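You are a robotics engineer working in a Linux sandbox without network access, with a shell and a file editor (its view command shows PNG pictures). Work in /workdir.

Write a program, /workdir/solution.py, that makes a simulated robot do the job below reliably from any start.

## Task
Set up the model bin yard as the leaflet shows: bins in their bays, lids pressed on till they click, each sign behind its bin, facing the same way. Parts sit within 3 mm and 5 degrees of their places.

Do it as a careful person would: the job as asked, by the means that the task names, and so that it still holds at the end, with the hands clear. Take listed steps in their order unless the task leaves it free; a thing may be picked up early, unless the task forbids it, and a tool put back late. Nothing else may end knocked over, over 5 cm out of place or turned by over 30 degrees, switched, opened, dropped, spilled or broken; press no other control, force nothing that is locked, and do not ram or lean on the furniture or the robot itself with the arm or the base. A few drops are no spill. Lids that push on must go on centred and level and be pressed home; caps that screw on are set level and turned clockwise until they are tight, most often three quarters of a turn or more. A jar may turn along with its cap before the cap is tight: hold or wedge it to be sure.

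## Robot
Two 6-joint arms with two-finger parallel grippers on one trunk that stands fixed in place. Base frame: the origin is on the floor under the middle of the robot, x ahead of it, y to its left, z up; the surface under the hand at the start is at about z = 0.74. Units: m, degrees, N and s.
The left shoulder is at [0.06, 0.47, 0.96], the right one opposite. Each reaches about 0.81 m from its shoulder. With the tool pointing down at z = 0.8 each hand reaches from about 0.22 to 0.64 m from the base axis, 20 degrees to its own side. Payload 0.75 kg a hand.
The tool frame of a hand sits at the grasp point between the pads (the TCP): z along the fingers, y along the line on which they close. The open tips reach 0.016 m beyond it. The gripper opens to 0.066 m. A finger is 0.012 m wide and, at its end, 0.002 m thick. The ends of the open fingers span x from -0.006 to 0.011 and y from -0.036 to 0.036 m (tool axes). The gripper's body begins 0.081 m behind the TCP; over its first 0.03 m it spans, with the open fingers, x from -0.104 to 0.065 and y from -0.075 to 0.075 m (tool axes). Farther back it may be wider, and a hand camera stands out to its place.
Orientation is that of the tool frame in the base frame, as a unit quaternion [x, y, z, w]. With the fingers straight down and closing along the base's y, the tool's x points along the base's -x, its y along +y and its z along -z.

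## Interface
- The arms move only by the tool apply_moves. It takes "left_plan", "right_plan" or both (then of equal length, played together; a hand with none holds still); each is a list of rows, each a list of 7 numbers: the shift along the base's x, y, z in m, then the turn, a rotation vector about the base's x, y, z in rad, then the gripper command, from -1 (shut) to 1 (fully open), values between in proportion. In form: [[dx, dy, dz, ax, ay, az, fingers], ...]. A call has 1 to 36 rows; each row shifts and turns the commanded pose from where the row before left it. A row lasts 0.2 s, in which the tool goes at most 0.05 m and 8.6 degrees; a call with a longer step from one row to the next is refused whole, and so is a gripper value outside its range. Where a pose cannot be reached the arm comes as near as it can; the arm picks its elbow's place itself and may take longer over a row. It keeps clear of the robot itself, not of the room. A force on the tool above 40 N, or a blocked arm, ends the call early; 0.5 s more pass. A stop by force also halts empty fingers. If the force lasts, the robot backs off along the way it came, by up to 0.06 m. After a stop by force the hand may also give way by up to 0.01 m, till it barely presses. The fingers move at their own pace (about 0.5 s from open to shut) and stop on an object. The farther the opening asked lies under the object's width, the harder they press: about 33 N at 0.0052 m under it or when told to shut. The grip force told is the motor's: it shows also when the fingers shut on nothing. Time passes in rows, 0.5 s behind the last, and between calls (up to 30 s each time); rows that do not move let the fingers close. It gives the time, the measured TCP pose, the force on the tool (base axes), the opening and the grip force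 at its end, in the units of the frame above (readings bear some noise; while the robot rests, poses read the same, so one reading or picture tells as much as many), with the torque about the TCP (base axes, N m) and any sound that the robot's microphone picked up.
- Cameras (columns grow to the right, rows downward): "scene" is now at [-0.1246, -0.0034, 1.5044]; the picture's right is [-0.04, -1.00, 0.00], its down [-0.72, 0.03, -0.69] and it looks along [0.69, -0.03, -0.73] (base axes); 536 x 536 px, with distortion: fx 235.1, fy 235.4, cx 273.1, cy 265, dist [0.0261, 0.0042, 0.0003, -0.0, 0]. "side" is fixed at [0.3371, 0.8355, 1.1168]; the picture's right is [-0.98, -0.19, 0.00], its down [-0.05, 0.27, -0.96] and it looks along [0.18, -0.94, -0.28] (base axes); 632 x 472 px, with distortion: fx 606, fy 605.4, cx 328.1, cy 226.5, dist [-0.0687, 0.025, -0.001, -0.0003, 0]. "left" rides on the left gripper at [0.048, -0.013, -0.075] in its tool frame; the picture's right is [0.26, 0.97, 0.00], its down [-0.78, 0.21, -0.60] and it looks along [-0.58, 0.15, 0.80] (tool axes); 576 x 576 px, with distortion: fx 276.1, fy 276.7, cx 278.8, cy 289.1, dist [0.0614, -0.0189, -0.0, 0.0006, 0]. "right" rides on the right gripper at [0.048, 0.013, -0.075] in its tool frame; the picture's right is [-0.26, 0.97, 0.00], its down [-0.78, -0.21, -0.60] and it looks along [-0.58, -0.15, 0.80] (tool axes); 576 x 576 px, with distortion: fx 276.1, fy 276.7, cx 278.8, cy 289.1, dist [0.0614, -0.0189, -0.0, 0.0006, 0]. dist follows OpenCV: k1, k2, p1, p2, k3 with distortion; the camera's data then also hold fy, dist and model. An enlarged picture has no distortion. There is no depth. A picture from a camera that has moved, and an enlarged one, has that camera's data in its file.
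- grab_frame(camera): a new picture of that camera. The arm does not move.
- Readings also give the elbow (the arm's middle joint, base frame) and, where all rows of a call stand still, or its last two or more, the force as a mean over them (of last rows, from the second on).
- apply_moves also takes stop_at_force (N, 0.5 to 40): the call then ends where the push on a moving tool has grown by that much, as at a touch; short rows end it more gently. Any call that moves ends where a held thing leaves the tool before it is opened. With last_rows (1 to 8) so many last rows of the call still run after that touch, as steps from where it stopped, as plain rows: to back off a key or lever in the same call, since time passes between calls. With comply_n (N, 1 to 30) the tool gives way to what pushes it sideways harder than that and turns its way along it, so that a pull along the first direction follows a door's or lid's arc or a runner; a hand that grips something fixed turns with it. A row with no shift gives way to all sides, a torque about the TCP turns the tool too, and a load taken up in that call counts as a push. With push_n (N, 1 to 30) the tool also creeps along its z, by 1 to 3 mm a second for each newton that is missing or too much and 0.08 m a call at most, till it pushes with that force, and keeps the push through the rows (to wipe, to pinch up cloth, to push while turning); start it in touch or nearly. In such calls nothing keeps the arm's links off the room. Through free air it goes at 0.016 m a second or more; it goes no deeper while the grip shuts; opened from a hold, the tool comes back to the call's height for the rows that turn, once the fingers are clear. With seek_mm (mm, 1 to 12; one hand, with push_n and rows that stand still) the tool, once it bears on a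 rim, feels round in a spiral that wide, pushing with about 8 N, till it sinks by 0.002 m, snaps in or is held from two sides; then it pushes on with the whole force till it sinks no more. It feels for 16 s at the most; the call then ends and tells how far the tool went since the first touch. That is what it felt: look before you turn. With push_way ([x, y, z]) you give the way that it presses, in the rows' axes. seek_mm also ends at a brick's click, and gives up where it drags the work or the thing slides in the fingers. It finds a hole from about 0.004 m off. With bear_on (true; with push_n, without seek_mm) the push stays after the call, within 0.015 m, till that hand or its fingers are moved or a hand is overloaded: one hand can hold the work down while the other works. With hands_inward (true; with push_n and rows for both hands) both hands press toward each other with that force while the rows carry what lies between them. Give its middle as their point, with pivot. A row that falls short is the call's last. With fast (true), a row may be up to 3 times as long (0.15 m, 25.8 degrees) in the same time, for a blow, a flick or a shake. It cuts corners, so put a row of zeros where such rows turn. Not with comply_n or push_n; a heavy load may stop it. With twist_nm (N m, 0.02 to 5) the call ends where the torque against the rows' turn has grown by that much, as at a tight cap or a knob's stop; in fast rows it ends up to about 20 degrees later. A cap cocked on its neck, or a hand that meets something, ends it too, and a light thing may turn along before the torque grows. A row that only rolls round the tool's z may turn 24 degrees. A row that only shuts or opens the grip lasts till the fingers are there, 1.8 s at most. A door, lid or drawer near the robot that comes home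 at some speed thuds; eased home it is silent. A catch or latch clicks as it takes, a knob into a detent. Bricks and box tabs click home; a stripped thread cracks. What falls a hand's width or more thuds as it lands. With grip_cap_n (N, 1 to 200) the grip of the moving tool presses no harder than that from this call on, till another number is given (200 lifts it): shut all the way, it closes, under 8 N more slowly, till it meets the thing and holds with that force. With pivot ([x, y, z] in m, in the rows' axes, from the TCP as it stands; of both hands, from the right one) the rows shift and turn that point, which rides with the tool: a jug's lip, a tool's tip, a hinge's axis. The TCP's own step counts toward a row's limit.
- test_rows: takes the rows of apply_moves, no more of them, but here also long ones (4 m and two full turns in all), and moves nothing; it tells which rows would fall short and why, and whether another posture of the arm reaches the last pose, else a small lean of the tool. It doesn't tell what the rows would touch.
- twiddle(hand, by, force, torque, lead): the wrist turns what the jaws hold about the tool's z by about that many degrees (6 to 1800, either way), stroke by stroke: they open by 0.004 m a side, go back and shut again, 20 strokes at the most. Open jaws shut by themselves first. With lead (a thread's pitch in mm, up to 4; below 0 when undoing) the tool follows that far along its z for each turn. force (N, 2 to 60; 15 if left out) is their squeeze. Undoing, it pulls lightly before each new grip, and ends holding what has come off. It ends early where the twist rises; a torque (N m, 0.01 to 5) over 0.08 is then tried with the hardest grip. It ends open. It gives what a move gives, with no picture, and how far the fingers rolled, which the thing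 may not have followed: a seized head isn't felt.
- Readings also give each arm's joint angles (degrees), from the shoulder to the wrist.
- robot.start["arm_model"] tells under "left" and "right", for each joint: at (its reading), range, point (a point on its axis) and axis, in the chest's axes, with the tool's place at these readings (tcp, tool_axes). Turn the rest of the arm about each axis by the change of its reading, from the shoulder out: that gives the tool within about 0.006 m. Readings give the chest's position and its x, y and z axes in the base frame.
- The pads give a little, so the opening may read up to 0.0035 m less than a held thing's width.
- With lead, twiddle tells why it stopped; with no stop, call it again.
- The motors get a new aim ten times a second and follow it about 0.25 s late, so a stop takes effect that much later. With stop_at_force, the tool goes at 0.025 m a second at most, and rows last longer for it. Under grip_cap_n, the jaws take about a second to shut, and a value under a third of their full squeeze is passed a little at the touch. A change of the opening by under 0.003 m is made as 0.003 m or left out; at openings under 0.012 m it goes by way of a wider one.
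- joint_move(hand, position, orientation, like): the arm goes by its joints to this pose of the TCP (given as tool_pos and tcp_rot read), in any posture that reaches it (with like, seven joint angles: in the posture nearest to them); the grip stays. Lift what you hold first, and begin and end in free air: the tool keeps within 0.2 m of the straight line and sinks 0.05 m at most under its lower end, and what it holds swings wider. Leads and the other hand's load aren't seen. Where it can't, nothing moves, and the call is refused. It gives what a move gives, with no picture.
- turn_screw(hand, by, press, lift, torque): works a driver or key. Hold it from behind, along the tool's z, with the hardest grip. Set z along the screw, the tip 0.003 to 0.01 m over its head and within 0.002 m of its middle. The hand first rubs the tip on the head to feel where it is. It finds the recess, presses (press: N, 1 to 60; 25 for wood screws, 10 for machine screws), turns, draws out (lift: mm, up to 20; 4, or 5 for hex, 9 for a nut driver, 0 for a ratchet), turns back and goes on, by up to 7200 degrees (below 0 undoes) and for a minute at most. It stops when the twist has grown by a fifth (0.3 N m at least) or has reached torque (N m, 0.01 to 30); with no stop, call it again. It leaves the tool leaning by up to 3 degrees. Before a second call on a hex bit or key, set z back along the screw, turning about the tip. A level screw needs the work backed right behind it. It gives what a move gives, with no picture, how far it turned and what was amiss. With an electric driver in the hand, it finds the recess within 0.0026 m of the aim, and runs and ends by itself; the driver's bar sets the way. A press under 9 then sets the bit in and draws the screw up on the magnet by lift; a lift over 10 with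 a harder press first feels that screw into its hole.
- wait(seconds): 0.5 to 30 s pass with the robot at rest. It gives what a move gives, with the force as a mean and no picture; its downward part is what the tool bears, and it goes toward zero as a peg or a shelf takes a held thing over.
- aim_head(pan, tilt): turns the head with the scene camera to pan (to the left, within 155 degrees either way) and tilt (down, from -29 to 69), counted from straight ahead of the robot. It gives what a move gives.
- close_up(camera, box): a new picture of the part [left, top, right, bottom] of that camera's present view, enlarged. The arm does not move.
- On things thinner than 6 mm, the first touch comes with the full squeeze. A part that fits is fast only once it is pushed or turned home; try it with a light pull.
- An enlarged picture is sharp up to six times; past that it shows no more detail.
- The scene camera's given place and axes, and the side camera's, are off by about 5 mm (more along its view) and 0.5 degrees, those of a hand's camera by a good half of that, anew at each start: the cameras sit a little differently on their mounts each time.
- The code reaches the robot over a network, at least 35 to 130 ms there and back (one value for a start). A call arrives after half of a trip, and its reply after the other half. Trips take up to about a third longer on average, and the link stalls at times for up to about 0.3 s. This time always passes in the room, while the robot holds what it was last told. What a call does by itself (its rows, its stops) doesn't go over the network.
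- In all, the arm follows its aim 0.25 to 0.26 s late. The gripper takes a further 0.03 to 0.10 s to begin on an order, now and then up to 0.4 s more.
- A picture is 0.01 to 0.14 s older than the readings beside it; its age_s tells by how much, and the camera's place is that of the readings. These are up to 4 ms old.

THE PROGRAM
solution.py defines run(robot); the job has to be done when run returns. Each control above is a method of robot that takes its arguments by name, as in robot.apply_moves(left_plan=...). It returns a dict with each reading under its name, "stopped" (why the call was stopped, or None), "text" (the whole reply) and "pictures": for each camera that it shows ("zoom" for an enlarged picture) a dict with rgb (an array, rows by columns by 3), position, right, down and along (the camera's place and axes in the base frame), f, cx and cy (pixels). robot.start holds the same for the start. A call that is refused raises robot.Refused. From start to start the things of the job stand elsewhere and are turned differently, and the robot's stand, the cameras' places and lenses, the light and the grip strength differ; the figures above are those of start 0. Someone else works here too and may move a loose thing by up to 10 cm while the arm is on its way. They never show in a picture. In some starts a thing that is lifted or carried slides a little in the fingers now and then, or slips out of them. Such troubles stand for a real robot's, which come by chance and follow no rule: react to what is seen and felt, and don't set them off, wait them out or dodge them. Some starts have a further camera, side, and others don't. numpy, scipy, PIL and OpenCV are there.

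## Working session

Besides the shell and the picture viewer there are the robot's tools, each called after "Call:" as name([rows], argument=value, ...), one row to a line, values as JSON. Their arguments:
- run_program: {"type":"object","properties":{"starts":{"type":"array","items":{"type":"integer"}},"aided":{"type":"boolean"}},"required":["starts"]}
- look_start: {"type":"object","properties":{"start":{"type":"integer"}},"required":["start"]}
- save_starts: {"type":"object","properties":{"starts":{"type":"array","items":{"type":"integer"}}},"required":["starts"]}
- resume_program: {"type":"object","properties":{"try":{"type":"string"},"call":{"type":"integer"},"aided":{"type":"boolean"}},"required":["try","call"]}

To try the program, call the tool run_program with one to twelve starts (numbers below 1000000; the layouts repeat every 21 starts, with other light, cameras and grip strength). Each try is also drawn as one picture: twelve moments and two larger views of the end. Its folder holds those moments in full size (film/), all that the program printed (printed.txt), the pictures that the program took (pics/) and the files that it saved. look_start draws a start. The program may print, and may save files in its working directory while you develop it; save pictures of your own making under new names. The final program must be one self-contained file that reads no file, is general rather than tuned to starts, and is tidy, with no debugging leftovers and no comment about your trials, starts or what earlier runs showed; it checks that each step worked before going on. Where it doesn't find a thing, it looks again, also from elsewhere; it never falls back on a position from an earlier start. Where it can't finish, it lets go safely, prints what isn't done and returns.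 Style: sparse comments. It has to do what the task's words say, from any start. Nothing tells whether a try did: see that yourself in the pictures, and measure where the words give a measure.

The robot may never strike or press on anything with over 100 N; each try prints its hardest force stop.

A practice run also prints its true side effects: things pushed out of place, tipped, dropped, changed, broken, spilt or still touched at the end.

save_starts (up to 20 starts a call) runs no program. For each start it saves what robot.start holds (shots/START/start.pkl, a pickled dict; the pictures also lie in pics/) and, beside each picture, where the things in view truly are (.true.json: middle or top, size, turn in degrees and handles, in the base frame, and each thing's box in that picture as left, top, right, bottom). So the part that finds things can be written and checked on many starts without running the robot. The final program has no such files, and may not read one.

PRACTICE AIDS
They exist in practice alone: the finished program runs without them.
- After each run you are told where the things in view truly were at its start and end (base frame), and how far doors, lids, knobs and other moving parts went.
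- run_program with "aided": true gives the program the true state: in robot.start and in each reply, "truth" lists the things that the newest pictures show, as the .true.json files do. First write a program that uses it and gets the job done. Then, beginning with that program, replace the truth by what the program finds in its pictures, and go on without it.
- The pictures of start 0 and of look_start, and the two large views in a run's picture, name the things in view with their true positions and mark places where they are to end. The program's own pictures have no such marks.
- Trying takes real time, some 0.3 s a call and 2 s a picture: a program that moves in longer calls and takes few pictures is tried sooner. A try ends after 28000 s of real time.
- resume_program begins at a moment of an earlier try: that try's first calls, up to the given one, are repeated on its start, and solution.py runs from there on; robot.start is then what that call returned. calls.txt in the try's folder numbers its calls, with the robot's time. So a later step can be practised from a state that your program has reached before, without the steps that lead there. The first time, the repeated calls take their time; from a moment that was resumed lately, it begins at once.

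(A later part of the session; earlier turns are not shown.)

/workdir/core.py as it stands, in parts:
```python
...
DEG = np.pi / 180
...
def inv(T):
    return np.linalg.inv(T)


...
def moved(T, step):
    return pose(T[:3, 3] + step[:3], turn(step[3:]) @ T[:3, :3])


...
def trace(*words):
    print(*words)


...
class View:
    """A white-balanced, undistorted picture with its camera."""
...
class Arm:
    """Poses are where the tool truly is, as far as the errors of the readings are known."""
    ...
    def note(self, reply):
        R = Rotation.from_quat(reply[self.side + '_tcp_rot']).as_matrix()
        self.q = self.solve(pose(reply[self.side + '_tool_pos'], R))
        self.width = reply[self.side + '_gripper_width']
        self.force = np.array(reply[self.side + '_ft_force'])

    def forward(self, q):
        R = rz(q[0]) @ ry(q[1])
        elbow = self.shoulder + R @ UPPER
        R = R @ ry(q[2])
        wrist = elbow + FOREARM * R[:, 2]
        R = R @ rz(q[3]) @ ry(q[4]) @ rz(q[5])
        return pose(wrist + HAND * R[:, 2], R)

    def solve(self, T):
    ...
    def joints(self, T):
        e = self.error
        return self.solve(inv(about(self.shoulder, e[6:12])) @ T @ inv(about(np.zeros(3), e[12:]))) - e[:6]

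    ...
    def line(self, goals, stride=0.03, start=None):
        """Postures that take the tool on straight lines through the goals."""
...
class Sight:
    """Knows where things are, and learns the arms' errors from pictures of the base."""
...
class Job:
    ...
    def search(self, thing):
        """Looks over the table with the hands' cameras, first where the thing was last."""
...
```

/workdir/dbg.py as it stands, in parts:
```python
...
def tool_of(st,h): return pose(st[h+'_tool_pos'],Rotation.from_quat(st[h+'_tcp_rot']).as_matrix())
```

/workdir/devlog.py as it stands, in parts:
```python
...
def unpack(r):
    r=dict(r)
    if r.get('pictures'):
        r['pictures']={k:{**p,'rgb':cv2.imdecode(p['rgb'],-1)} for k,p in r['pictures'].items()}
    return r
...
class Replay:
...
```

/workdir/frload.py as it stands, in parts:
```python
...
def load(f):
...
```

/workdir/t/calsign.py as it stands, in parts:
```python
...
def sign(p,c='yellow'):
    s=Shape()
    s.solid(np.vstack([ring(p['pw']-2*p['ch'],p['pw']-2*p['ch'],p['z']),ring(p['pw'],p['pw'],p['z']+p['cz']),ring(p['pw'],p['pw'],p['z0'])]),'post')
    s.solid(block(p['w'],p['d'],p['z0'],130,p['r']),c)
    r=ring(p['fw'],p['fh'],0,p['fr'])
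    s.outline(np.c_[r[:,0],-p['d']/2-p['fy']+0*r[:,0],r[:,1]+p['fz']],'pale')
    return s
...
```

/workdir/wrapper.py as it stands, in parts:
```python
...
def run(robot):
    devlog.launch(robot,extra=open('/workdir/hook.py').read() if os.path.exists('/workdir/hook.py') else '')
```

View /tmp/m.png

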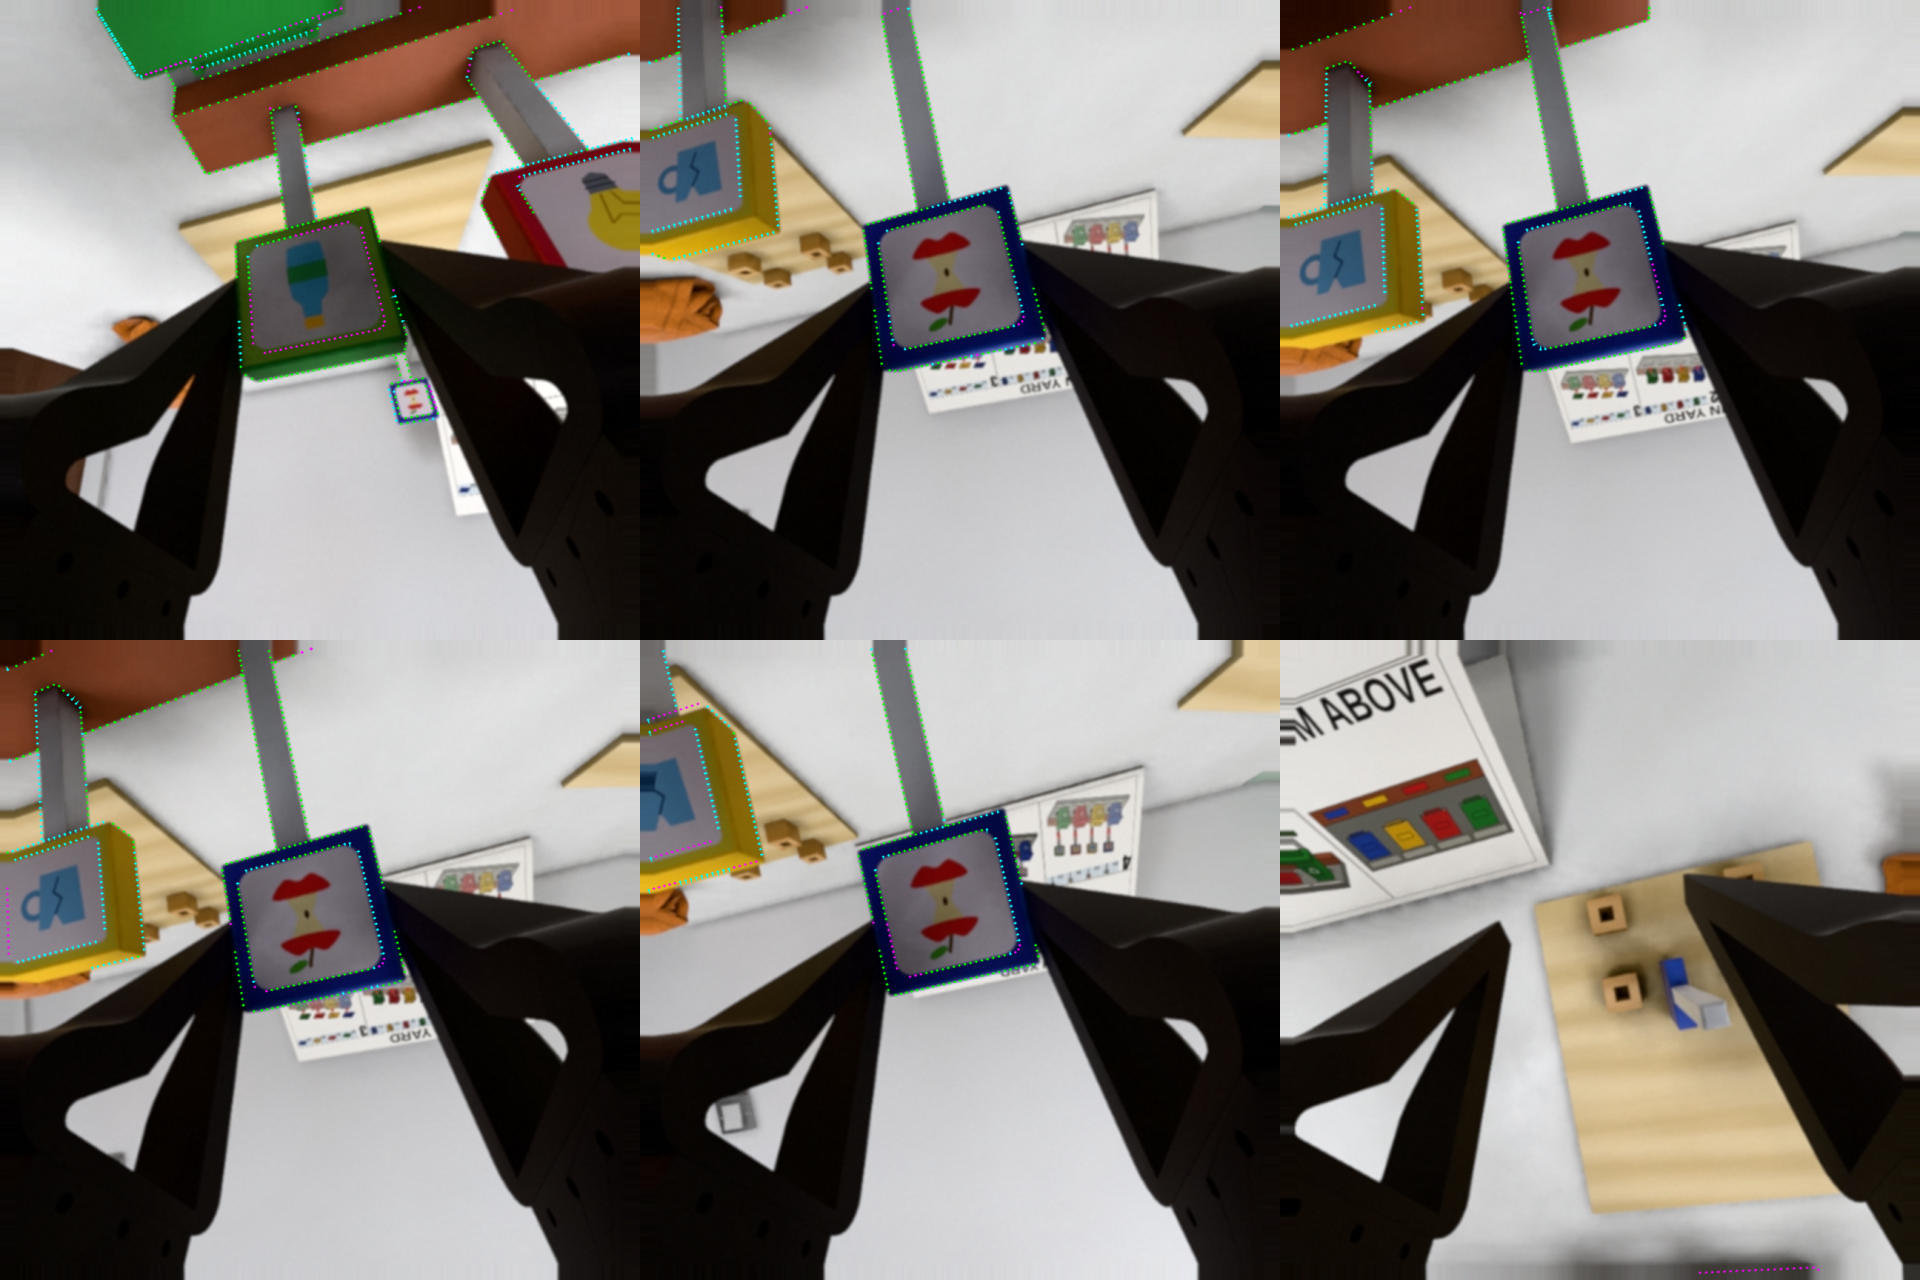

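```bash
cd /workdir && cat > t/inserts.py <<'EOF'
"""inserts.py kind run...: one line per insertion attempt"""
import sys,glob,re,numpy as np
kind=sys.argv[1]
def vec(l): return np.array(re.search(r'\[([^\[\]]*)\]',l.split('] ',1)[1]).group(1).split(),float)
for d in sorted(sum((glob.glob(f'/workdir/runs/{r}*') for r in sys.argv[2:]),[])):
    cur=None; out=[]
    for l in open(d+'/trace.txt'):
        if ' TAKE ' in l:
            if cur and len(out)>1: print(cur,' '.join(out))
            m=re.search(r'TAKE (\w+) (\w+) \w+ \S+ \[(.*?)\]',l); cur=None; out=[]
            if m.group(2)==kind: z=np.array(m.group(3).split(),float); cur=f"{d[-3:]} {m.group(1)[:3]} t{np.degrees(np.arctan2(z[1],-z[2])):.0f}"; prev=''
        elif cur:
            k=l.split()[2]
            if k=='enter' and prev!='enter': v=vec(l); out.append(f'E({v[0]:.1f},{v[1]:.1f},{v[2]:.0f})')
            if k=='down' and prev!='down': out[-1]+='+'
            if k=='seen': v=vec(l); out.append(f'seen({v[0]:.1f},{v[1]:.1f},{v[2]:.1f},{v[4]:.0f})')
            if k=='pressed': out.append('P'+l.split()[3]+('s' if 'snap' in l else ''))
            if k in('enter','down','hover','above','seen'): prev=k
    if cur and len(out)>1: print(cur,' '.join(out))
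EOF
./py t/inserts.py sign 022; grep -B12 -A3 "fingers missed" runs/022_start104/trace.txt | cut -c1-170; grep -B8 -A6 "force on the tool" runs/022_start105/trace.txt | cut -c1-170
```

```text
100 yel t15 E(4.5,2.9,21) E(5.6,3.0,21) E(3.7,3.7,21) E(-0.2,0.2,17)+ seen(0.9,0.2,0.3,-0)
100 red t25 E(3.8,3.0,21) E(-0.9,0.9,16)+ seen(1.2,-0.0,0.4,-0)
100 gre t25 E(6.6,2.6,21) E(1.3,-0.0,17)+ seen(-1.7,-0.1,0.3,2)
100 blu t40 E(0.4,0.5,21) E(-1.0,0.6,21) E(3.1,0.4,21)+
100 blu t52 E(0.7,0.7,21) E(1.4,0.8,21)
102 yel t15 E(-0.1,0.1,17)+ seen(-0.5,-0.2,0.3,0)
102 red t25 E(-0.6,0.8,15)+ seen(0.2,0.7,0.6,-0)
102 gre t30 E(-0.5,0.3,16)+ seen(-0.4,0.6,0.6,0)
102 blu t40 E(-0.5,0.3,17)+ seen(-1.2,-0.0,0.4,0)
103 yel t15 E(-0.1,-0.2,14)+ seen(-0.1,-0.0,0.4,-0)
103 red t15 E(-0.3,-0.5,17)+ seen(1.5,0.5,0.8,-1)
103 gre t20 E(-0.6,-0.4,14)+ seen(0.6,-0.4,0.7,-1)
103 blu t25 E(1.9,2.4,20) E(1.8,2.1,20) E(0.9,0.7,20) E(-0.9,-0.4,16)+ seen(2.5,0.0,0.4,-1)
104 yel t15 E(-0.0,0.0,16)+ seen(-0.2,-0.1,0.4,-0)
104 red t15 E(0.0,-0.3,15)+ seen(1.1,-0.0,0.6,-1)
104 gre t25 E(-0.1,-0.1,15)+ seen(2.0,-0.3,0.6,-1)
104 blu t30 E(0.6,-0.3,16)+ seen(2.5,-0.5,0.2,-2)
105 yel t15 E(0.7,0.2,16)+ seen(0.2,0.4,0.3,0)
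105 red t15 E(0.9,-0.0,16)+ seen(1.1,-0.2,0.5,-1)
105 gre t20 E(0.1,-0.1,17)+ seen(1.2,0.3,0.7,-0)
105 blu t25 E(0.5,0.2,17)+ seen(1.4,-0.3,0.5,-1)
106 yel t15 E(3.4,1.9,20) E(3.6,3.5,20) E(0.3,0.5,17)+ seen(0.3,-0.0,0.3,-0)
106 red t15 E(-0.2,-0.0,14)+ seen(1.2,-0.3,4.2,-0) E(-0.5,-0.3,17)+ seen(1.2,0.0,0.4,-1)
106 gre t20 E(-0.5,-0.3,15)+ seen(2.1,-0.6,0.6,-1)
106 blu t25 E(0.3,0.3,16)+ seen(2.2,-0.5,0.3,-1)
107 yel t15 E(1.0,0.5,14)+ seen(0.1,0.5,0.3,0)
107 red t25 E(3.0,3.0,20) E(4.1,0.7,20) E(-0.5,0.1,15)+ seen(0.3,-0.1,0.4,-0)
107 gre t25 E(5.5,1.1,21) E(-0.6,-0.3,16)+ seen(-0.2,0.4,0.7,0)
107 blu t40 E(0.1,-0.2,17)+ seen(0.6,0.3,0.9,-0)
108 yel t15 E(0.3,0.4,16)+ seen(-0.5,0.6,0.5,-0)
108 red t15 E(3.4,2.2,20) E(3.1,0.6,20) E(-0.1,0.1,16)+ seen(1.7,0.0,0.7,-1)
108 gre t20 E(3.8,1.7,21) E(0.0,-0.1,14)+ seen(2.2,-0.7,0.8,-1)
108 blu t25 E(-0.7,0.1,17)+ seen(2.0,0.1,0.6,-1)
109 yel t15 E(-0.7,-0.1,16)+ seen(-0.4,-0.1,0.3,0)
109 red t15 E(-0.0,-0.1,14)+ seen(0.8,0.3,0.5,-0)
109 gre t25 E(-0.2,0.2,15)+ seen(-0.4,0.5,0.6,1)
109 blu t30 E(-0.3,-0.2,16)+ seen(2.2,-0.3,0.5,-1)
110 yel t15 E(0.1,0.4,14)+ seen(-0.8,-0.0,2.9,0) E(0.9,-0.6,19)+ seen(-0.8,-0.0,0.3,0)
110 red t15 E(-0.3,-0.1,14)+ seen(-0.4,0.6,0.5,-0)
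110 gre t20 E(1.9,1.9,20) E(-0.4,0.1,15)+ seen(-1.3,0.1,0.7,1)
110 blu t25 E(-0.0,0.3,16)+ seen(-0.5,0.3,0.5,0)
111 gre t15 E(0.1,-0.8,15)+ seen(0.3,0.0,0.3,-0)
111 red t15 E(3.3,0.5,20) E(-0.3,0.3,16)+ seen(0.4,-0.3,0.3,-0)
111 yel t15 E(0.4,0.0,14)+ seen(0.1,0.5,3.4,0) E(0.5,-0.1,16)+ seen(0.1,0.3,0.6,0)
111 blu t25 E(-0.4,-0.3,15)+ seen(1.2,-0.4,0.6,-1)
[301 402s]    yellow lid 0.72 137 0.97 [ 1.1  0.1 -0.2 -0.1  0.7 -0.4]
[301 402s]    yellow lid 0.76 138 0.96 [ 1.9 -0.1 -2.   1.  -2.8  0.5]
[301 402s]     -> 
[301 402s] TAKE yellow lid True 14.518504862703956 [-0.342  0.    -0.94 ] 0.011
[304 404s]    yellow lid 0.76 143 0.96 [-0.1 -0.1 -0.9  0.5 -1.1  0.5]
[304 404s]     -> 
[304 404s]    yellow sign 0.88 152 0.68 [-0.2 -0.2 -0.4  0.   0.  -0.3]
[304 404s]     -> 
[306 406s]    yellow lid 0.8 137 0.95 [ 0.7 -0.1 -0.  -0.4 -0.5 -0.8]
[306 406s]     -> 
[309 409s]    ! ['stopped in row 1 (right hand): the force on the tool passed its limit at 40 N (the readings are from after the stop); the commanded pose is now the meas
[310 410s] grip yellow lid 0.0 [ -7.5   0.2 -13.2  -0.8   2.1   0.5]
[312 412s] TROUBLE the fingers missed the yellow lid
[319 418s] find base 0.91
[321 422s]   base right 0.98 507 [ 0.1  1.8  0.1  0.   0.  -0. ]
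[321 422s]     ->  [ 0.3  0.2  0.7  0.8 -3.8 -0.7]
[12 21s] survey yellow sign 0.66 
[12 21s] base off [-182.939  181.113    0.       0.       0.     -94.067]
[12 21s] slide left [-20.  58.  24.] [ 0.259  0.    -0.966] 26 28
[15 46s]   base left 0.96 469 [-0.3 -0.4 -0.1  0.1 -0.  -0. ]
[15 46s]     ->  [-0.6  0.1  0.1  3.7  0.  -2.6]
[17 47s]   base left 0.96 326 [-0.1 -0.2  0.3  0.   0.   0. ]
[17 47s]     ->  [-0.7  0.2  0.   3.6  0.  -2.6]
[21 52s] grip base 0.0279 [ 0.8 -0.2  2.  -0.1 -0.2  0. ]
[23 54s]    ! ['stopped in row 3 (left hand): the force on the tool passed its limit at 40 N (the readings are from after the stop); the commanded pose is now the measure
[24 54s]   track 1.0 0  0.0279 [-13.9  17.1   1.5] [ 0.7 -0.2  1.1 -1.1 -1.3 -0.2]
[29 59s]   base left 0.97 671 [-0.2  0.2  0.2 -0.1 -0.  -0.1]
[29 59s]     ->  [-0.7  0.2  0.   3.7  0.  -2.6]
[29 59s] base off [-175.129  173.238    0.       0.       0.     -93.884]
[29 59s] slide left [-20.  58.  24.] [ 0.259  0.    -0.966] 27 29
[31 64s]   base left 0.97 501 [ 0.8 -0.4  0.1 -0.   0.   0.1]
```

```bash
cd /workdir && awk '/TAKE yellow sign/,/TAKE green sign/' runs/022_start100/trace.txt | grep -E "above|hover|enter|down|seen" | cut -c1-100; awk '/TAKE red sign/,/PLACED/' runs/022_start108/trace.txt | grep -E "above|hover|enter|down|seen" | cut -c1-100; ./py t/inserts.py bin 022 | grep -E "E.*E|seen.*seen"; ./py t/inserts.py lid 022 | grep -E "E.*E|P.*P"; cat t/nudges.py
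```

```text
[340 458s] above [ 0.8  1.3 25.1  0.5 -0.4  0.2]
[341 459s] hover [-0.8 -2.3 22.3 -0.3  0.2 -0.3]
[342 460s] hover [ 0.1  0.7 23.3  0.   0.2  0. ]
[343 461s] enter [ 4.5  2.9 20.8  0.5 -0.6  0.2] [ 2.2  4.1 14.4]
[344 462s] enter [ 7.2  3.3 20.9  0.6 -1.1  0.4] [ 1.4  3.4 14.9]
[349 464s] above [ 1.2  0.8 27.   0.  -0.3 -0.2]
[350 465s] hover [-0.7 -1.1 23.3  0.  -0.   0. ]
[351 466s] hover [-1.5 -2.5 22.6 -0.3  0.3 -0.1]
[352 467s] hover [-0.4 -0.9 22.5 -0.2  0.2 -0.1]
[353 468s] hover [ 1.   0.9 21.8  0.2 -0.3 -0.3]
[354 468s] hover [-1.7 -0.9 21.6 -0.2  0.3  0.1]
[355 469s] hover [ 1.5  0.8 23.2  0.1 -0.3  0.2]
[356 470s] enter [ 5.6  3.  20.7  0.6 -1.   0.1] [ 1.6  2.9 11.5]
[357 471s] enter [ 7.2  3.4 20.7  0.8 -1.2  0.2] [-0.4  0.4 13.2]
[361 473s] above [ 0.6  1.5 28.1  0.5 -0.2 -0.2]
[362 474s] hover [-1.4 -2.6 25.3 -0.   0.   0. ]
[363 475s] hover [-0.  -3.9 22.2 -0.3 -0.1 -0.1]
[364 475s] hover [-1.9 -1.  22.2 -0.   0.1 -0.1]
[365 476s] hover [ 0.3  0.9 22.7 -0.1  0.  -0.1]
[366 477s] hover [ 1.2  1.3 23.1 -0.  -0.1  0. ]
[367 478s] hover [ 1.7  1.7 24.3  0.1 -0.2  0.1]
[368 479s] enter [ 3.7  3.7 20.9  0.6 -0.7  0.2] [-3.  -1.1 10.6]
[369 479s] enter [ 7.9  3.3 20.7  0.7 -1.3  0.4] [-1.2 -1.3 12.7]
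[374 482s] above [ 1.4  0.3 28.  -0.  -0.3  0. ]
[375 484s] hover [ 0.1 -0.1 26.5 -0.   0.  -0. ]
[376 485s] enter [-0.2  0.2 16.7  0.1  0.1 -0.1] [0.6 1.6 2.8]
[377 485s] down [ 0.1  0.1  7.5 -0.1  0.1 -0.1] [0.6 2.1 2.3]
[378 486s] down [ 0.7  0.2  0.8 -0.  -0.4  0.2] [-0.7  0.7  5.5]
[379 486s] seen [ 0.9  0.2  0.3 -0.1 -0.5  0.3]
[397 506s] above [-0.5  0.5 27.   0.1 -0.4  1. ]
[398 507s] hover [-1.   0.2 22.4  0.3  0.4 -0.3]
[399 508s] hover [ 0.8  0.8 23.4  0.3  0.1 -0.2]
[400 508s] hover [ 1.2 -1.8 22.4 -0.2 -0.1  0.1]
[401 509s] hover [-0.9 -1.4 21.8 -0.2  0.3 -0.1]
[402 510s] hover [ 1.6 -0.4 23.5 -0.2 -0.2 -0. ]
[403 511s] hover [ 0.5  1.1 23.5  0.  -0.1 -0.1]
[404 512s] enter [ 3.8  3.  21.1  0.3 -0.7  0.3] [-0.6  0.8  9.6]
[405 512s] enter [ 9.6  2.9 20.9  0.4 -1.5  0.8] [ 1.8  1.6 14.3]
[409 514s] above [ 0.6  1.5 26.6  0.3 -0.4  0.1]
[410 515s] hover [ 0.6  1.  24.2  0.2 -0.1  0.2]
[411 516s] hover [ 0.4  0.6 22.6  0.1 -0.1  0. ]
[412 517s] hover [-0.5 -1.7 22.7 -0.3  0.2 -0.2]
[413 518s] hover [-0.3 -1.4 22.8 -0.3  0.2 -0.2]
[414 518s] hover [-0.2 -0.5 22.5 -0.1 -0.  -0. ]
[415 519s] enter [-0.9  0.9 16.   0.4 -0.2  0. ] [1.2 1.4 3.8]
[416 520s] down [-0.8  0.8  5.1  0.2  0.1  0.1] [-1.2  0.2  3.1]
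[417 521s] down [ 0.5  0.3  0.6  0.2 -0.3  0.1] [1.  3.1 8.9]
[418 521s] seen [ 1.2 -0.   0.4  0.2 -0.4  0.5]
[426 530s] above [ 0.4 -1.2 25.9 -0.1  0.2 -0.3]
[427 531s] hover [ 2.1 -0.3 25.2  0.  -0.2  0. ]
[428 532s] hover [ 0.9  0.4 23.6  0.2 -0.1 -0.2]
[429 533s] hover [ 0.1 -0.9 22.1 -0.2  0.1 -0.1]
[430 533s] hover [-1.  -0.2 21.6 -0.2  0.1  0. ]
[431 534s] hover [-1.5 -0.  21.5 -0.2  0.2 -0. ]
[432 535s] hover [ 0.8  1.1 23.3  0.3 -0.   0.1]
[433 536s] enter [ 3.4  2.2 20.5  0.5 -0.6  0.2] [-1.6 -1.6 11.7]
[434 536s] enter [ 7.5  2.2 20.4  0.6 -1.1  0.5] [-0.1 -0.8 16.2]
[438 538s] above [ 1.4  0.6 27.8  0.1 -0.3  0. ]
[439 539s] hover [ 0.6  1.8 25.1  0.5 -0.3 -0.1]
[440 540s] hover [ 0.1  0.9 23.   0.2 -0.3 -0. ]
[441 541s] hover [-1.3 -1.5 21.4 -0.3  0.1 -0.1]
[442 541s] hover [-1.3 -1.5 21.5 -0.2  0.3 -0. ]
[443 542s] hover [ 0.2 -0.2 23.9 -0.1  0.1  0.4]
[444 543s] enter [ 3.1  0.6 20.5  0.1 -0.6  0.7] [ 1.1  2.9 11.6]
[445 544s] enter [ 6.2  0.7 20.4  0.3 -1.   0.9] [ 0.1 -0.5 15.2]
[449 546s] above [ 0.5  0.1 27.3 -0.  -0.  -0.3]
[450 547s] hover [ 0.3  0.  25.8  0.1 -0.1 -0.1]
[451 548s] enter [-0.1  0.1 16.5  0.1 -0.1 -0.1] [1.5 0.8 2.9]
[452 548s] down [-0.1  0.2  7.1  0.  -0.2  0.1] [1.7 1.5 4.6]
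[453 549s] down [ 0.6  0.3  0.9  0.2 -0.4 -0.3] [0.3 1.5 6. ]
[454 549s] seen [ 1.7  0.   0.7 -0.  -1.2 -0.3]
103 gre t10 E(1.6,-3.4,8) E(-0.1,-0.3,5)+ seen(-0.2,-0.5,-0.3,0)
105 red t20 E(-0.4,1.0,5)+ seen(0.9,0.9,4.1,1) E(-0.5,0.2,2)+ seen(1.1,-0.3,-0.2,0)
107 red t-10 E(1.3,-1.7,9) E(-0.9,0.3,4)+ seen(-0.4,0.1,0.1,-0)
107 yel t10 E(2.6,-2.0,8) E(1.9,-2.1,8) E(0.6,-0.4,3)+ seen(-0.3,-0.9,-0.1,0)
108 yel t10 E(2.4,-2.6,8) E(1.5,-0.0,5)+ seen(0.4,-0.5,-0.3,-0)
108 red t25 E(1.8,-2.9,8) E(1.9,-0.2,8) E(0.7,-2.9,8) E(0.7,-2.3,8)+ seen(-1.6,0.9,2.4,5)
109 gre t10 E(1.6,-2.0,9) E(-0.6,0.7,3)+ seen(-0.3,0.6,-0.3,-0)
109 red t-25 E(0.2,-2.1,9) E(1.5,-1.1,10) E(2.4,-2.1,9) E(-0.0,-0.1,5)+ seen(0.2,-1.0,0.2,-0)
110 gre t10 E(0.4,-1.6,8) E(0.3,0.9,8)+ seen(-0.2,0.8,-0.3,0)
110 red t-15 E(2.1,-1.5,9) E(1.5,-1.6,9) E(-1.1,0.8,6)+ seen(0.4,-0.1,-0.0,-0)
111 gre t10 E(-1.2,0.2,4)+ seen(-0.5,0.2,3.4,2) E(0.6,-0.5,5)+ seen(-0.1,-0.5,0.2,1)
100 gre t-20 E(3.1,1.1,2)+ P18 P24 P30 E(-0.1,-0.3,1) P18s
104 blu t0 E(-0.4,-0.2,2)+ P18 P24s
107 blu t0 E(0.6,3.8,5) E(0.4,0.6,4)+ P18s
107 yel t-15 E(1.7,4.4,5) E(1.6,2.6,5) E(0.8,3.9,4) E(0.9,-0.3,2)+ P18s
107 gre t-15 E(0.5,6.2,4)+ P18 P24 P30 E(1.9,2.8,5) E(1.6,-0.7,2)+ P18 P24s
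108 yel t-20 E(5.0,1.0,6) E(1.4,0.5,3)+ P18s
110 gre t-15 E(0.8,0.3,2)+ P18 P24s
111 blu t0 E(2.3,1.3,2)+ P18 P24s
import sys,devlog,numpy as np,pickle
np.set_printoptions(precision=2,suppress=True,linewidth=200)
for run in sys.argv[1:]:
    rp=devlog.Replay(run); ns={'__name__':'core'}; exec(compile(open(rp.dir+'/core_used.py').read(),'core_used.py','exec'),ns)
    ns['trace']=lambda *a:None
    rec=[]; A=ns['Arm']; send=A.send; look=ns['Sight'].look
    def send2(s,postures,**o):
        q0=s.q.copy(); sl=s.slack.copy(); who=sys._getframe(1).f_code.co_name; up=sys._getframe(2).f_code.co_name
        goal=sys._getframe(1).f_locals.get('goal')
        try: return send(s,postures,**o)
        finally: rec.append(dict(i=rp.i,side=s.side,who=who,up=up,q0=q0,P=np.array(postures),q1=s.q.copy(),slack=sl,force=s.force.copy(),held=s.held and s.held.name,
            want=None if goal is None else s.joints(goal), err=None if goal is None else ns['gap'](goal,s.tool),o=o))
    A.send=send2
    try: ns['run'](rp)
    except devlog.End as e: print(e)
    pickle.dump(rec,open(f'/tmp/nudge_{run}.pkl','wb'))
```

```bash
cd /workdir && cat > t/joints.py <<'EOF'
"""Extracts aim and measured joints for every move of the logged runs."""
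from dbg import *
import devlog,sys
out={}
for d in sorted(sum((glob.glob(f'/workdir/runs/{r}*/calls.pkl') for r in sys.argv[1:]),[])):
    name=d.split('/')[-2]; rp=devlog.Replay(name)
    arms={h:Arm(rp,h) for h in('left','right')}; cmd={h:tool_of(rp.start,h) for h in arms}; rec=[]
    for i,(n,k,r) in enumerate(rp.calls):
        if n!='apply_moves' or 'refused' in r: continue
        h='left' if 'left_plan' in k else 'right'; a=arms[h]; rows=np.array(k[h+'_plan']); a0=a.solve(cmd[h]); q0=a.q.copy(); path=[]
        for row in rows: cmd[h]=moved(cmd[h],row[:6]); path.append(a.solve(cmd[h]))
        a.note(r); special=bool(r['stopped']) or 'push_n' in k
        if special: cmd[h]=tool_of(r,h)
        rec.append(dict(i=i,h=h,t=r['t'],a0=a0,a1=path[-1],path=np.array(path),q0=q0,q1=a.q.copy(),n=len(rows),special=special,f=a.force.copy(),w=a.width,z=tool_of(r,h)[2,3]))
    out[name]=rec
pickle.dump(out,open('/tmp/joints.pkl','wb'))
EOF
./py t/joints.py 020 022; ./py - <<'EOF'
from dbg import *
np.set_printoptions(precision=2,suppress=True,linewidth=200,sign=' ',floatmode='fixed')
R=pickle.load(open('/tmp/joints.pkl','rb'))['022_start100']
for r in R:
    if 334<=r['i']<=378: print(r['i'],r['n'],f"{r['t']:.1f}",'da',(r['a1']-r['a0'])/DEG,'dq',(r['q1']-r['q0'])/DEG,'e',(r['a1']-r['q1'])/DEG)
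EOF
```

```text
334 1 452.2 da [ 0.00  0.00  0.00  0.00  0.00  0.00] dq [ 0.06 -0.08  0.18 -0.33 -0.24  0.07] e [-0.11  0.12 -2.95  0.28  2.07 -0.30]
335 4 453.6 da [ 0.15 -2.54 -4.25  0.36  5.30 -0.70] dq [ 0.05 -1.13 -3.57  0.34  5.00 -0.44] e [-0.00 -1.29 -3.63  0.30  2.37 -0.56]
337 13 457.1 da [ 35.77 -18.59  31.39 -10.51  -4.61  40.61] dq [ 36.01 -19.83  28.66 -10.58  -2.89  40.50] e [-0.25 -0.05 -0.90  0.36  0.66 -0.46]
339 1 458.1 da [-0.49  1.16  3.47  1.67 -5.07  0.33] dq [-0.33  1.34  3.34  1.43 -5.18  0.50] e [-0.41 -0.23 -0.77  0.60  0.78 -0.62]
341 1 459.1 da [ 0.01  0.69 -1.60  0.22  1.36 -0.00] dq [-0.04  0.69 -0.48 -0.01  0.93  0.33] e [-0.36 -0.23 -1.89  0.83  1.21 -0.96]
342 1 459.9 da [ 0.12 -0.09 -0.15  0.07 -0.60 -0.15] dq [-0.01  0.16 -0.49  0.26 -0.01 -0.39] e [-0.23 -0.48 -1.55  0.64  0.62 -0.72]
343 1 460.7 da [-0.01  0.86  1.23 -0.37 -1.18  0.51] dq [-0.08  0.25  0.21 -0.48 -1.22  0.23] e [-0.17  0.12 -0.53  0.74  0.66 -0.44]
344 1 461.5 da [-0.01  0.30  0.36 -0.37 -0.84  0.14] dq [ 0.02 -0.06  0.19 -0.52 -0.54  0.11] e [-0.20  0.48 -0.36  0.90  0.37 -0.41]
345 1 462.3 da [ 0.01 -2.36 -1.76  0.16  2.25 -0.91] dq [ 0.04 -0.15  0.03  0.25  1.16 -0.25] e [-0.23 -1.73 -2.14  0.82  1.47 -1.07]
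347 1 463.4 da [ 1.13 -1.64  2.96 -2.90 -2.52  3.17] dq [ 1.09 -1.55  1.68 -2.40 -1.78  2.53] e [-0.19 -1.82 -0.87  0.32  0.73 -0.43]
348 1 464.2 da [-0.14 -0.06  0.31 -0.05 -0.04  0.30] dq [-0.05 -0.04  0.22 -0.24 -0.07  0.56] e [-0.27 -1.84 -0.78  0.51  0.76 -0.69]
350 1 465.3 da [-0.18  0.41  0.43  0.37 -0.37 -0.27] dq [-0.04 -0.08  1.03 -0.05 -0.89  0.04] e [-0.41 -1.34 -1.39  0.92  1.29 -1.00]
351 1 466.1 da [ 0.03  1.19 -0.54  0.00  0.22  0.00] dq [-0.07  0.20 -0.27  0.20  0.52 -0.14] e [-0.31 -0.36 -1.66  0.72  0.99 -0.86]
352 1 466.9 da [ 0.18  0.08 -0.09 -0.44 -0.57  0.34] dq [ 0.01  0.22 -0.32 -0.04 -0.05  0.03] e [-0.14 -0.50 -1.43  0.32  0.47 -0.54]
353 1 467.7 da [ 0.07 -0.99  0.73 -0.07 -0.28  0.11] dq [ 0.11 -0.02  0.28 -0.39 -0.69  0.67] e [-0.19 -1.46 -0.98  0.64  0.88 -1.11]
354 1 468.5 da [-0.14 -0.46 -0.87  0.49  0.74 -0.54] dq [-0.05 -0.01 -0.07  0.48  0.56 -0.83] e [-0.28 -1.91 -1.79  0.65  1.06 -0.82]
355 1 469.3 da [-0.00 -0.01 -0.00 -0.45 -0.71  0.43] dq [-0.01 -0.08 -0.07 -0.39 -0.43  0.22] e [-0.28 -1.84 -1.72  0.59  0.78 -0.61]
356 1 470.2 da [-0.02  1.82  1.72 -0.38 -1.45  0.37] dq [-0.05  0.26  0.25 -0.60 -1.19  0.61] e [-0.25 -0.27 -0.25  0.80  0.52 -0.86]
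357 1 471.0 da [-0.01  0.31  0.34 -0.48 -0.82  0.47] dq [-0.10 -0.07  0.17 -0.11 -0.45 -0.07] e [-0.15  0.11 -0.09  0.43  0.15 -0.31]
358 1 471.8 da [ 0.01 -2.40 -1.76  0.77  2.27 -1.08] dq [-0.05 -0.23 -0.34  0.61  1.51 -0.56] e [-0.09 -2.07 -1.50  0.59  0.91 -0.83]
360 1 472.8 da [ 0.93 -0.98  2.03 -2.31 -1.30  2.58] dq [ 0.85 -1.22  1.41 -1.98 -1.24  2.25] e [-0.02 -1.83 -0.88  0.26  0.85 -0.51]
362 1 473.9 da [ 0.02  1.51  0.26 -0.26 -0.05 -0.12] dq [ 0.08 -0.16  0.96 -0.47 -0.25  0.26] e [-0.08 -0.16 -1.57  0.48  1.05 -0.88]
363 1 474.7 da [ 0.04  0.56 -0.60 -0.02  0.01  0.30] dq [-0.04  0.43 -0.02 -0.39 -0.11  0.36] e [-0.01 -0.03 -2.15  0.85  1.17 -0.95]
364 1 475.4 da [ 0.03  0.19 -0.55  0.29  0.04 -0.17] dq [ 0.14  0.04 -0.14  0.42 -0.07 -0.06] e [-0.12  0.12 -2.57  0.72  1.28 -1.05]
365 1 476.2 da [-0.21  0.18 -0.37 -0.25  0.03 -0.10] dq [ 0.01  0.51 -0.92 -0.08  0.44 -0.10] e [-0.34 -0.21 -2.02  0.55  0.87 -1.05]
366 1 477.0 da [-0.11 -1.55  0.57  0.19 -0.26 -0.10] dq [-0.04 -0.04  0.02 -0.07 -0.17 -0.10] e [-0.41 -1.71 -1.47  0.82  0.78 -1.05]
367 1 477.8 da [-0.04 -0.15  0.39  0.07 -0.24  0.18] dq [-0.01 -0.12 -0.03 -0.03 -0.02 -0.02] e [-0.44 -1.75 -1.06  0.91  0.56 -0.85]
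368 1 478.6 da [-0.00  2.08  0.86 -0.84 -1.31  0.82] dq [-0.02  0.10  0.66 -0.39 -1.42  0.44] e [-0.42  0.23 -0.85  0.46  0.67 -0.48]
369 1 479.4 da [-0.00  0.35  0.39 -0.27 -0.93  0.27] dq [-0.18  0.05  0.12 -0.60 -0.58  0.14] e [-0.24  0.53 -0.58  0.79  0.33 -0.35]
370 1 480.2 da [ 0.02 -2.43 -1.71  0.45  2.22 -1.17] dq [ 0.05 -0.16 -0.32  0.28  1.26 -0.41] e [-0.27 -1.74 -1.97  0.96  1.29 -1.10]
372 1 481.3 da [ 1.48 -1.12  2.47 -3.59 -1.55  3.78] dq [ 1.39 -1.19  1.62 -3.00 -1.20  3.56] e [-0.17 -1.68 -1.12  0.36  0.94 -0.88]
373 1 482.2 da [-0.22  0.72 -0.30 -0.05  0.46 -0.19] dq [-0.05 -0.07  0.12 -0.43  0.14  0.03] e [-0.35 -0.89 -1.54  0.74  1.27 -1.11]
375 1 483.8 da [-0.05  0.71  0.82  0.21 -0.83  0.01] dq [ 0.01  0.18  0.04  0.15  0.02  0.10] e [-0.41 -0.36 -0.76  0.80  0.42 -1.19]
376 1 484.6 da [-0.01  0.87  0.80 -0.85 -1.53  1.22] dq [-0.03  0.79  0.74 -0.31 -1.45  0.73] e [-0.39 -0.28 -0.71  0.25  0.33 -0.70]
377 1 485.4 da [ 0.11  0.65  0.64 -0.51 -1.24  0.69] dq [ 0.01  0.91  0.45 -0.50 -1.09  0.78] e [-0.29 -0.54 -0.52  0.25  0.19 -0.79]
378 1 486.3 da [ 0.04  0.66  0.69 -0.40 -1.22  0.63] dq [ 0.18  0.41  0.89 -0.99 -1.41  0.94] e [-0.42 -0.29 -0.72  0.84  0.38 -1.11]
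```

```bash
cd /workdir && ./py - <<'EOF'
from dbg import *
import devlog
np.set_printoptions(precision=2,suppress=True,linewidth=200,sign=' ',floatmode='fixed')
rp=devlog.Replay('022_start100'); a=Arm(rp,'right'); s=Sight(rp,[Arm(rp,'left'),a])
r=rp.calls[348][2]; print({k:v for k,v in r.items() if k.startswith('right')}); r=rp.calls[349][2]; print(list(r), {k:v for k,v in r['pictures']['right'].items() if k!='rgb'})
for i in range(347,366):
    n,k,r=rp.calls[i]
    if n=='apply_moves':
        a.note(r); print(i,'move',a.q/DEG,np.array(r['right_joint angles']), a.forward(a.q)[:3,3]*1e3)
    else:
        v=View(devlog.unpack(r)['pictures']['right']); q=a.solve(v.T@inv(s.read_mounts['right'])); print(i,'pic ',q/DEG,r.get('right_joint angles'),a.forward(q)[:3,3]*1e3)
EOF
```

```text
{'right_tool_pos': [0.3881, -0.095, 0.903], 'right_tcp_rot': [-0.032, 0.985, -0.022, 0.167], 'right_ft_force': [5.7, 8.1, -0.7], 'right_ft_torque': [-0.05, 0.13, -0.08], 'right_gripper_width': 0.0449, 'right_grip_force': 33.8, 'right_joint angles': [55.5, 25.9, 0.0, 86.1, -19.7, 59.8, 60.5], 'right_elbow': [0.164, -0.318, 1.2037], "right joints allow a turn about the tool's z of": [110.0, -230.0]}
['stopped', 'text', 'taken', 'pictures'] {'position': array([ 0.32, -0.08,  0.96]), 'right': array([ 0.19,  0.98,  0.03]), 'down': array([ 0.54, -0.13,  0.83]), 'along': array([ 0.82, -0.14, -0.56]), 'f': 276.1, 'cx': 278.8, 'cy': 289.1, 'fy': 276.7, 'dist': array([ 0.06, -0.02, -0.00,  0.00,  0.00]), 'model': 'radial', 'age_s': 0.121}
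347 move [ 55.56  25.89  85.97 -19.42  59.91  59.97] [ 55.50  26.00   0.00  85.80 -19.30  60.00  59.80] [387.70 -93.70 903.60]
348 move [ 55.51  25.85  86.19 -19.66  59.84  60.53] [ 55.50  25.90   0.00  86.10 -19.70  59.80  60.50] [388.10 -95.00 903.00]
349 pic  [ 55.59  25.87  86.34 -19.90  59.65  60.77] None [388.03 -94.94 902.29]
350 move [ 55.48  25.77  87.22 -19.72  58.94  60.57] [ 55.50  25.90   0.00  87.00 -19.60  59.10  60.50] [386.70 -96.90 898.50]
351 move [ 55.40  25.97  86.96 -19.51  59.46  60.43] [ 55.40  26.00   0.00  86.90 -19.50  59.50  60.40] [386.60 -97.70 897.80]
352 move [ 55.42  26.19  86.64 -19.55  59.41  60.46] [ 55.40  26.30   0.00  86.50 -19.50  59.50  60.40] [387.50 -96.30 897.70]
353 move [ 55.53  26.17  86.92 -19.94  58.72  61.13] [ 55.50  26.30   0.00  86.70 -19.80  58.80  60.90] [387.90 -95.20 897.00]
354 move [ 55.49  26.16  86.85 -19.46  59.28  60.30] [ 55.50  26.30   0.00  86.70 -19.40  59.40  60.10] [386.40 -96.30 896.80]
355 move [ 55.48  26.07  86.79 -19.85  58.85  60.52] [ 55.50  26.20   0.00  86.60 -19.80  58.90  60.40] [388.30 -95.10 898.40]
356 move [ 55.43  26.33  87.03 -20.45  57.66  61.14] [ 55.40  26.30   0.00  87.10 -20.40  57.50  60.90] [390.90 -93.70 895.90]
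357 move [ 55.33  26.26  87.21 -20.57  57.21  61.06] [ 55.30  26.30   0.00  87.10 -20.60  57.30  60.90] [392.00 -93.70 895.90]
358 move [ 55.27  26.03  86.86 -19.96  58.72  60.51] [ 55.30  26.10   0.00  86.80 -20.00  58.70  60.50] [389.90 -96.30 898.50]
359 pic  [ 55.35  25.94  86.96 -20.12  58.66  60.72] None [389.65 -96.27 898.90]
360 move [ 56.13  24.82  88.27 -21.93  57.48  62.76] [ 56.20  24.90   0.00  88.20 -22.00  57.60  62.80] [387.50 -95.00 903.80]
361 pic  [ 56.23  24.83  88.40 -22.27  57.43  63.12] None [387.29 -95.23 903.30]
362 move [ 56.21  24.66  89.23 -22.41  57.23  63.01] [ 56.20  24.80   0.00  89.10 -22.30  57.30  62.80] [385.70 -98.40 900.50]
363 move [ 56.17  25.09  89.21 -22.80  57.12  63.37] [ 56.20  25.20   0.00  89.10 -22.70  57.20  63.20] [386.90 -99.00 897.40]
364 move [ 56.31  25.13  89.07 -22.39  57.05  63.31] [ 56.30  25.30   0.00  88.90 -22.30  57.20  63.30] [385.40 -96.90 897.40]
365 move [ 56.32  25.64  88.15 -22.46  57.48  63.21] [ 56.30  25.70   0.00  88.10 -22.40  57.50  63.00] [387.40 -94.70 897.90]
```

```bash
cd /workdir && cat > /tmp/jr.py <<'EOF'
from dbg import *
from PIL import Image
np.set_printoptions(precision=2,suppress=True,linewidth=200,sign=' ',floatmode='fixed')
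D=pickle.load(open('/tmp/joints.pkl','rb'))
S=420; im=np.full((2*S,3*S,3),255,np.uint8)
rows=[]
for name,R in D.items():
    for k,r in enumerate(R):
        da=(r['a1']-r['a0'])/DEG; dq=(r['q1']-r['q0'])/DEG
        if r['special'] or r['n']>1 or not np.abs(da).max()>0.05 or r['w']>0.05 or abs(r['w']-.028)<.002 or r['f'][2]>5.5: continue
        rows.append((name,r['h'],da,dq,(r['a0']-r['q0'])/DEG,(r['a1']-r['q1'])/DEG,r['q1']))
print(len(rows))
for j in range(6):
    X=[];y=[];G=[]
    for name,h,da,dq,e0,e1,q in rows:
        if abs(dq[j])>0.45: 
            o=[m for m in range(6) if m!=j]; X.append([np.sign(dq[j]),dq[j],*e1[o]]); y.append(e1[j]); G.append(name+h)
    X=np.array(X);y=np.array(y);G=np.array(G); H=np.array([G==g for g in sorted(set(G))],float).T
    for cols in (slice(0,1),slice(0,2),slice(0,7)):
        A=np.c_[X[:,cols],H]; c=np.linalg.lstsq(A,y,rcond=None)[0]; print(j,len(y),c[:X[:,cols].shape[1]],'rms',(y-A@c).std().round(2))
    A=np.c_[X[:,:1],H]; c=np.linalg.lstsq(A,y,rcond=None)[0]; cen=dict(zip(sorted(set(G)),c[1:])); print('   centres',np.array(list(cen.values()))[:14])
    ox,oy=j%3*S+S//2,j//3*S+S//2; sc=S/6
    cv2.line(im,(ox-S//2,oy),(ox+S//2,oy),(200,200,200)); cv2.line(im,(ox,oy-S//2),(ox,oy+S//2),(200,200,200)); cv2.line(im,(ox-S//2,oy+S//2),(ox+S//2,oy-S//2),(200,200,200))
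    for name,h,da,dq,e0,e1,q in rows:
        if name+h in cen:
            x=e0[j]+da[j]-cen[name+h]
            if abs(x)<3 and abs(dq[j])<3: cv2.circle(im,(int(ox+x*sc),int(oy-dq[j]*sc)),1,(0,0,255) if da[j]>0 else (255,0,0),-1)
cv2.imwrite('/tmp/m.png',im)
EOF
./py /tmp/jr.py
```

```text
1588
0 262 [ 0.20] rms 0.41
0 262 [ 0.25 -0.05] rms 0.41
0 262 [ 0.17 -0.03  0.02 -0.15 -0.07 -0.12  0.19] rms 0.26
   centres [ 0.06 -0.03  0.12  0.24  0.06 -0.03 -0.30  0.12 -0.17  0.08  0.53  0.82  0.02 -0.35]
1 584 [ 0.81] rms 0.65
1 584 [ 0.69  0.10] rms 0.64
1 584 [ 0.71  0.07  0.45 -0.54  0.34 -0.28  0.07] rms 0.48
   centres [-0.36 -1.37 -0.39 -1.63 -0.36 -1.37  1.04 -1.51  0.13 -1.50 -1.00 -1.11  0.03 -0.99]
2 623 [ 0.38] rms 0.96
2 623 [ 0.31  0.05] rms 0.96
2 623 [ 0.35 -0.01 -0.51 -0.20 -0.31 -0.77 -0.27] rms 0.39
   centres [-0.17 -0.61 -0.33 -0.45 -0.17 -0.61 -0.51 -0.05  0.50 -0.64  2.25 -2.07 -0.45 -1.17]
3 592 [ 0.15] rms 0.79
3 592 [ 0.02  0.09] rms 0.78
3 592 [ 0.08  0.03 -0.21  0.08 -0.25 -0.26 -0.66] rms 0.4
   centres [-1.04  0.13 -0.80  0.09 -1.04  0.13  0.44  0.04  0.64 -0.14 -1.44 -0.50  0.08  1.13]
4 905 [ 0.07] rms 1.08
4 905 [ 0.01  0.04] rms 1.07
4 905 [-0.22 -0.01 -0.41 -0.16 -1.05 -0.37 -0.37] rms 0.48
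   centres [-1.03  0.15 -0.96  0.26 -1.03  0.15 -0.77  0.11 -2.00 -0.04 -2.88  1.09 -1.05  0.44]
5 671 [ 0.06] rms 0.9
5 671 [ 0.01  0.04] rms 0.9
5 671 [ 0.01 -0.05  0.22  0.04 -0.20 -0.93 -0.26] rms 0.44
   centres [ 0.89 -0.64  0.77 -0.75  0.89 -0.64 -0.86 -0.77 -0.12 -0.40  1.14 -0.22  0.01 -1.53]
```

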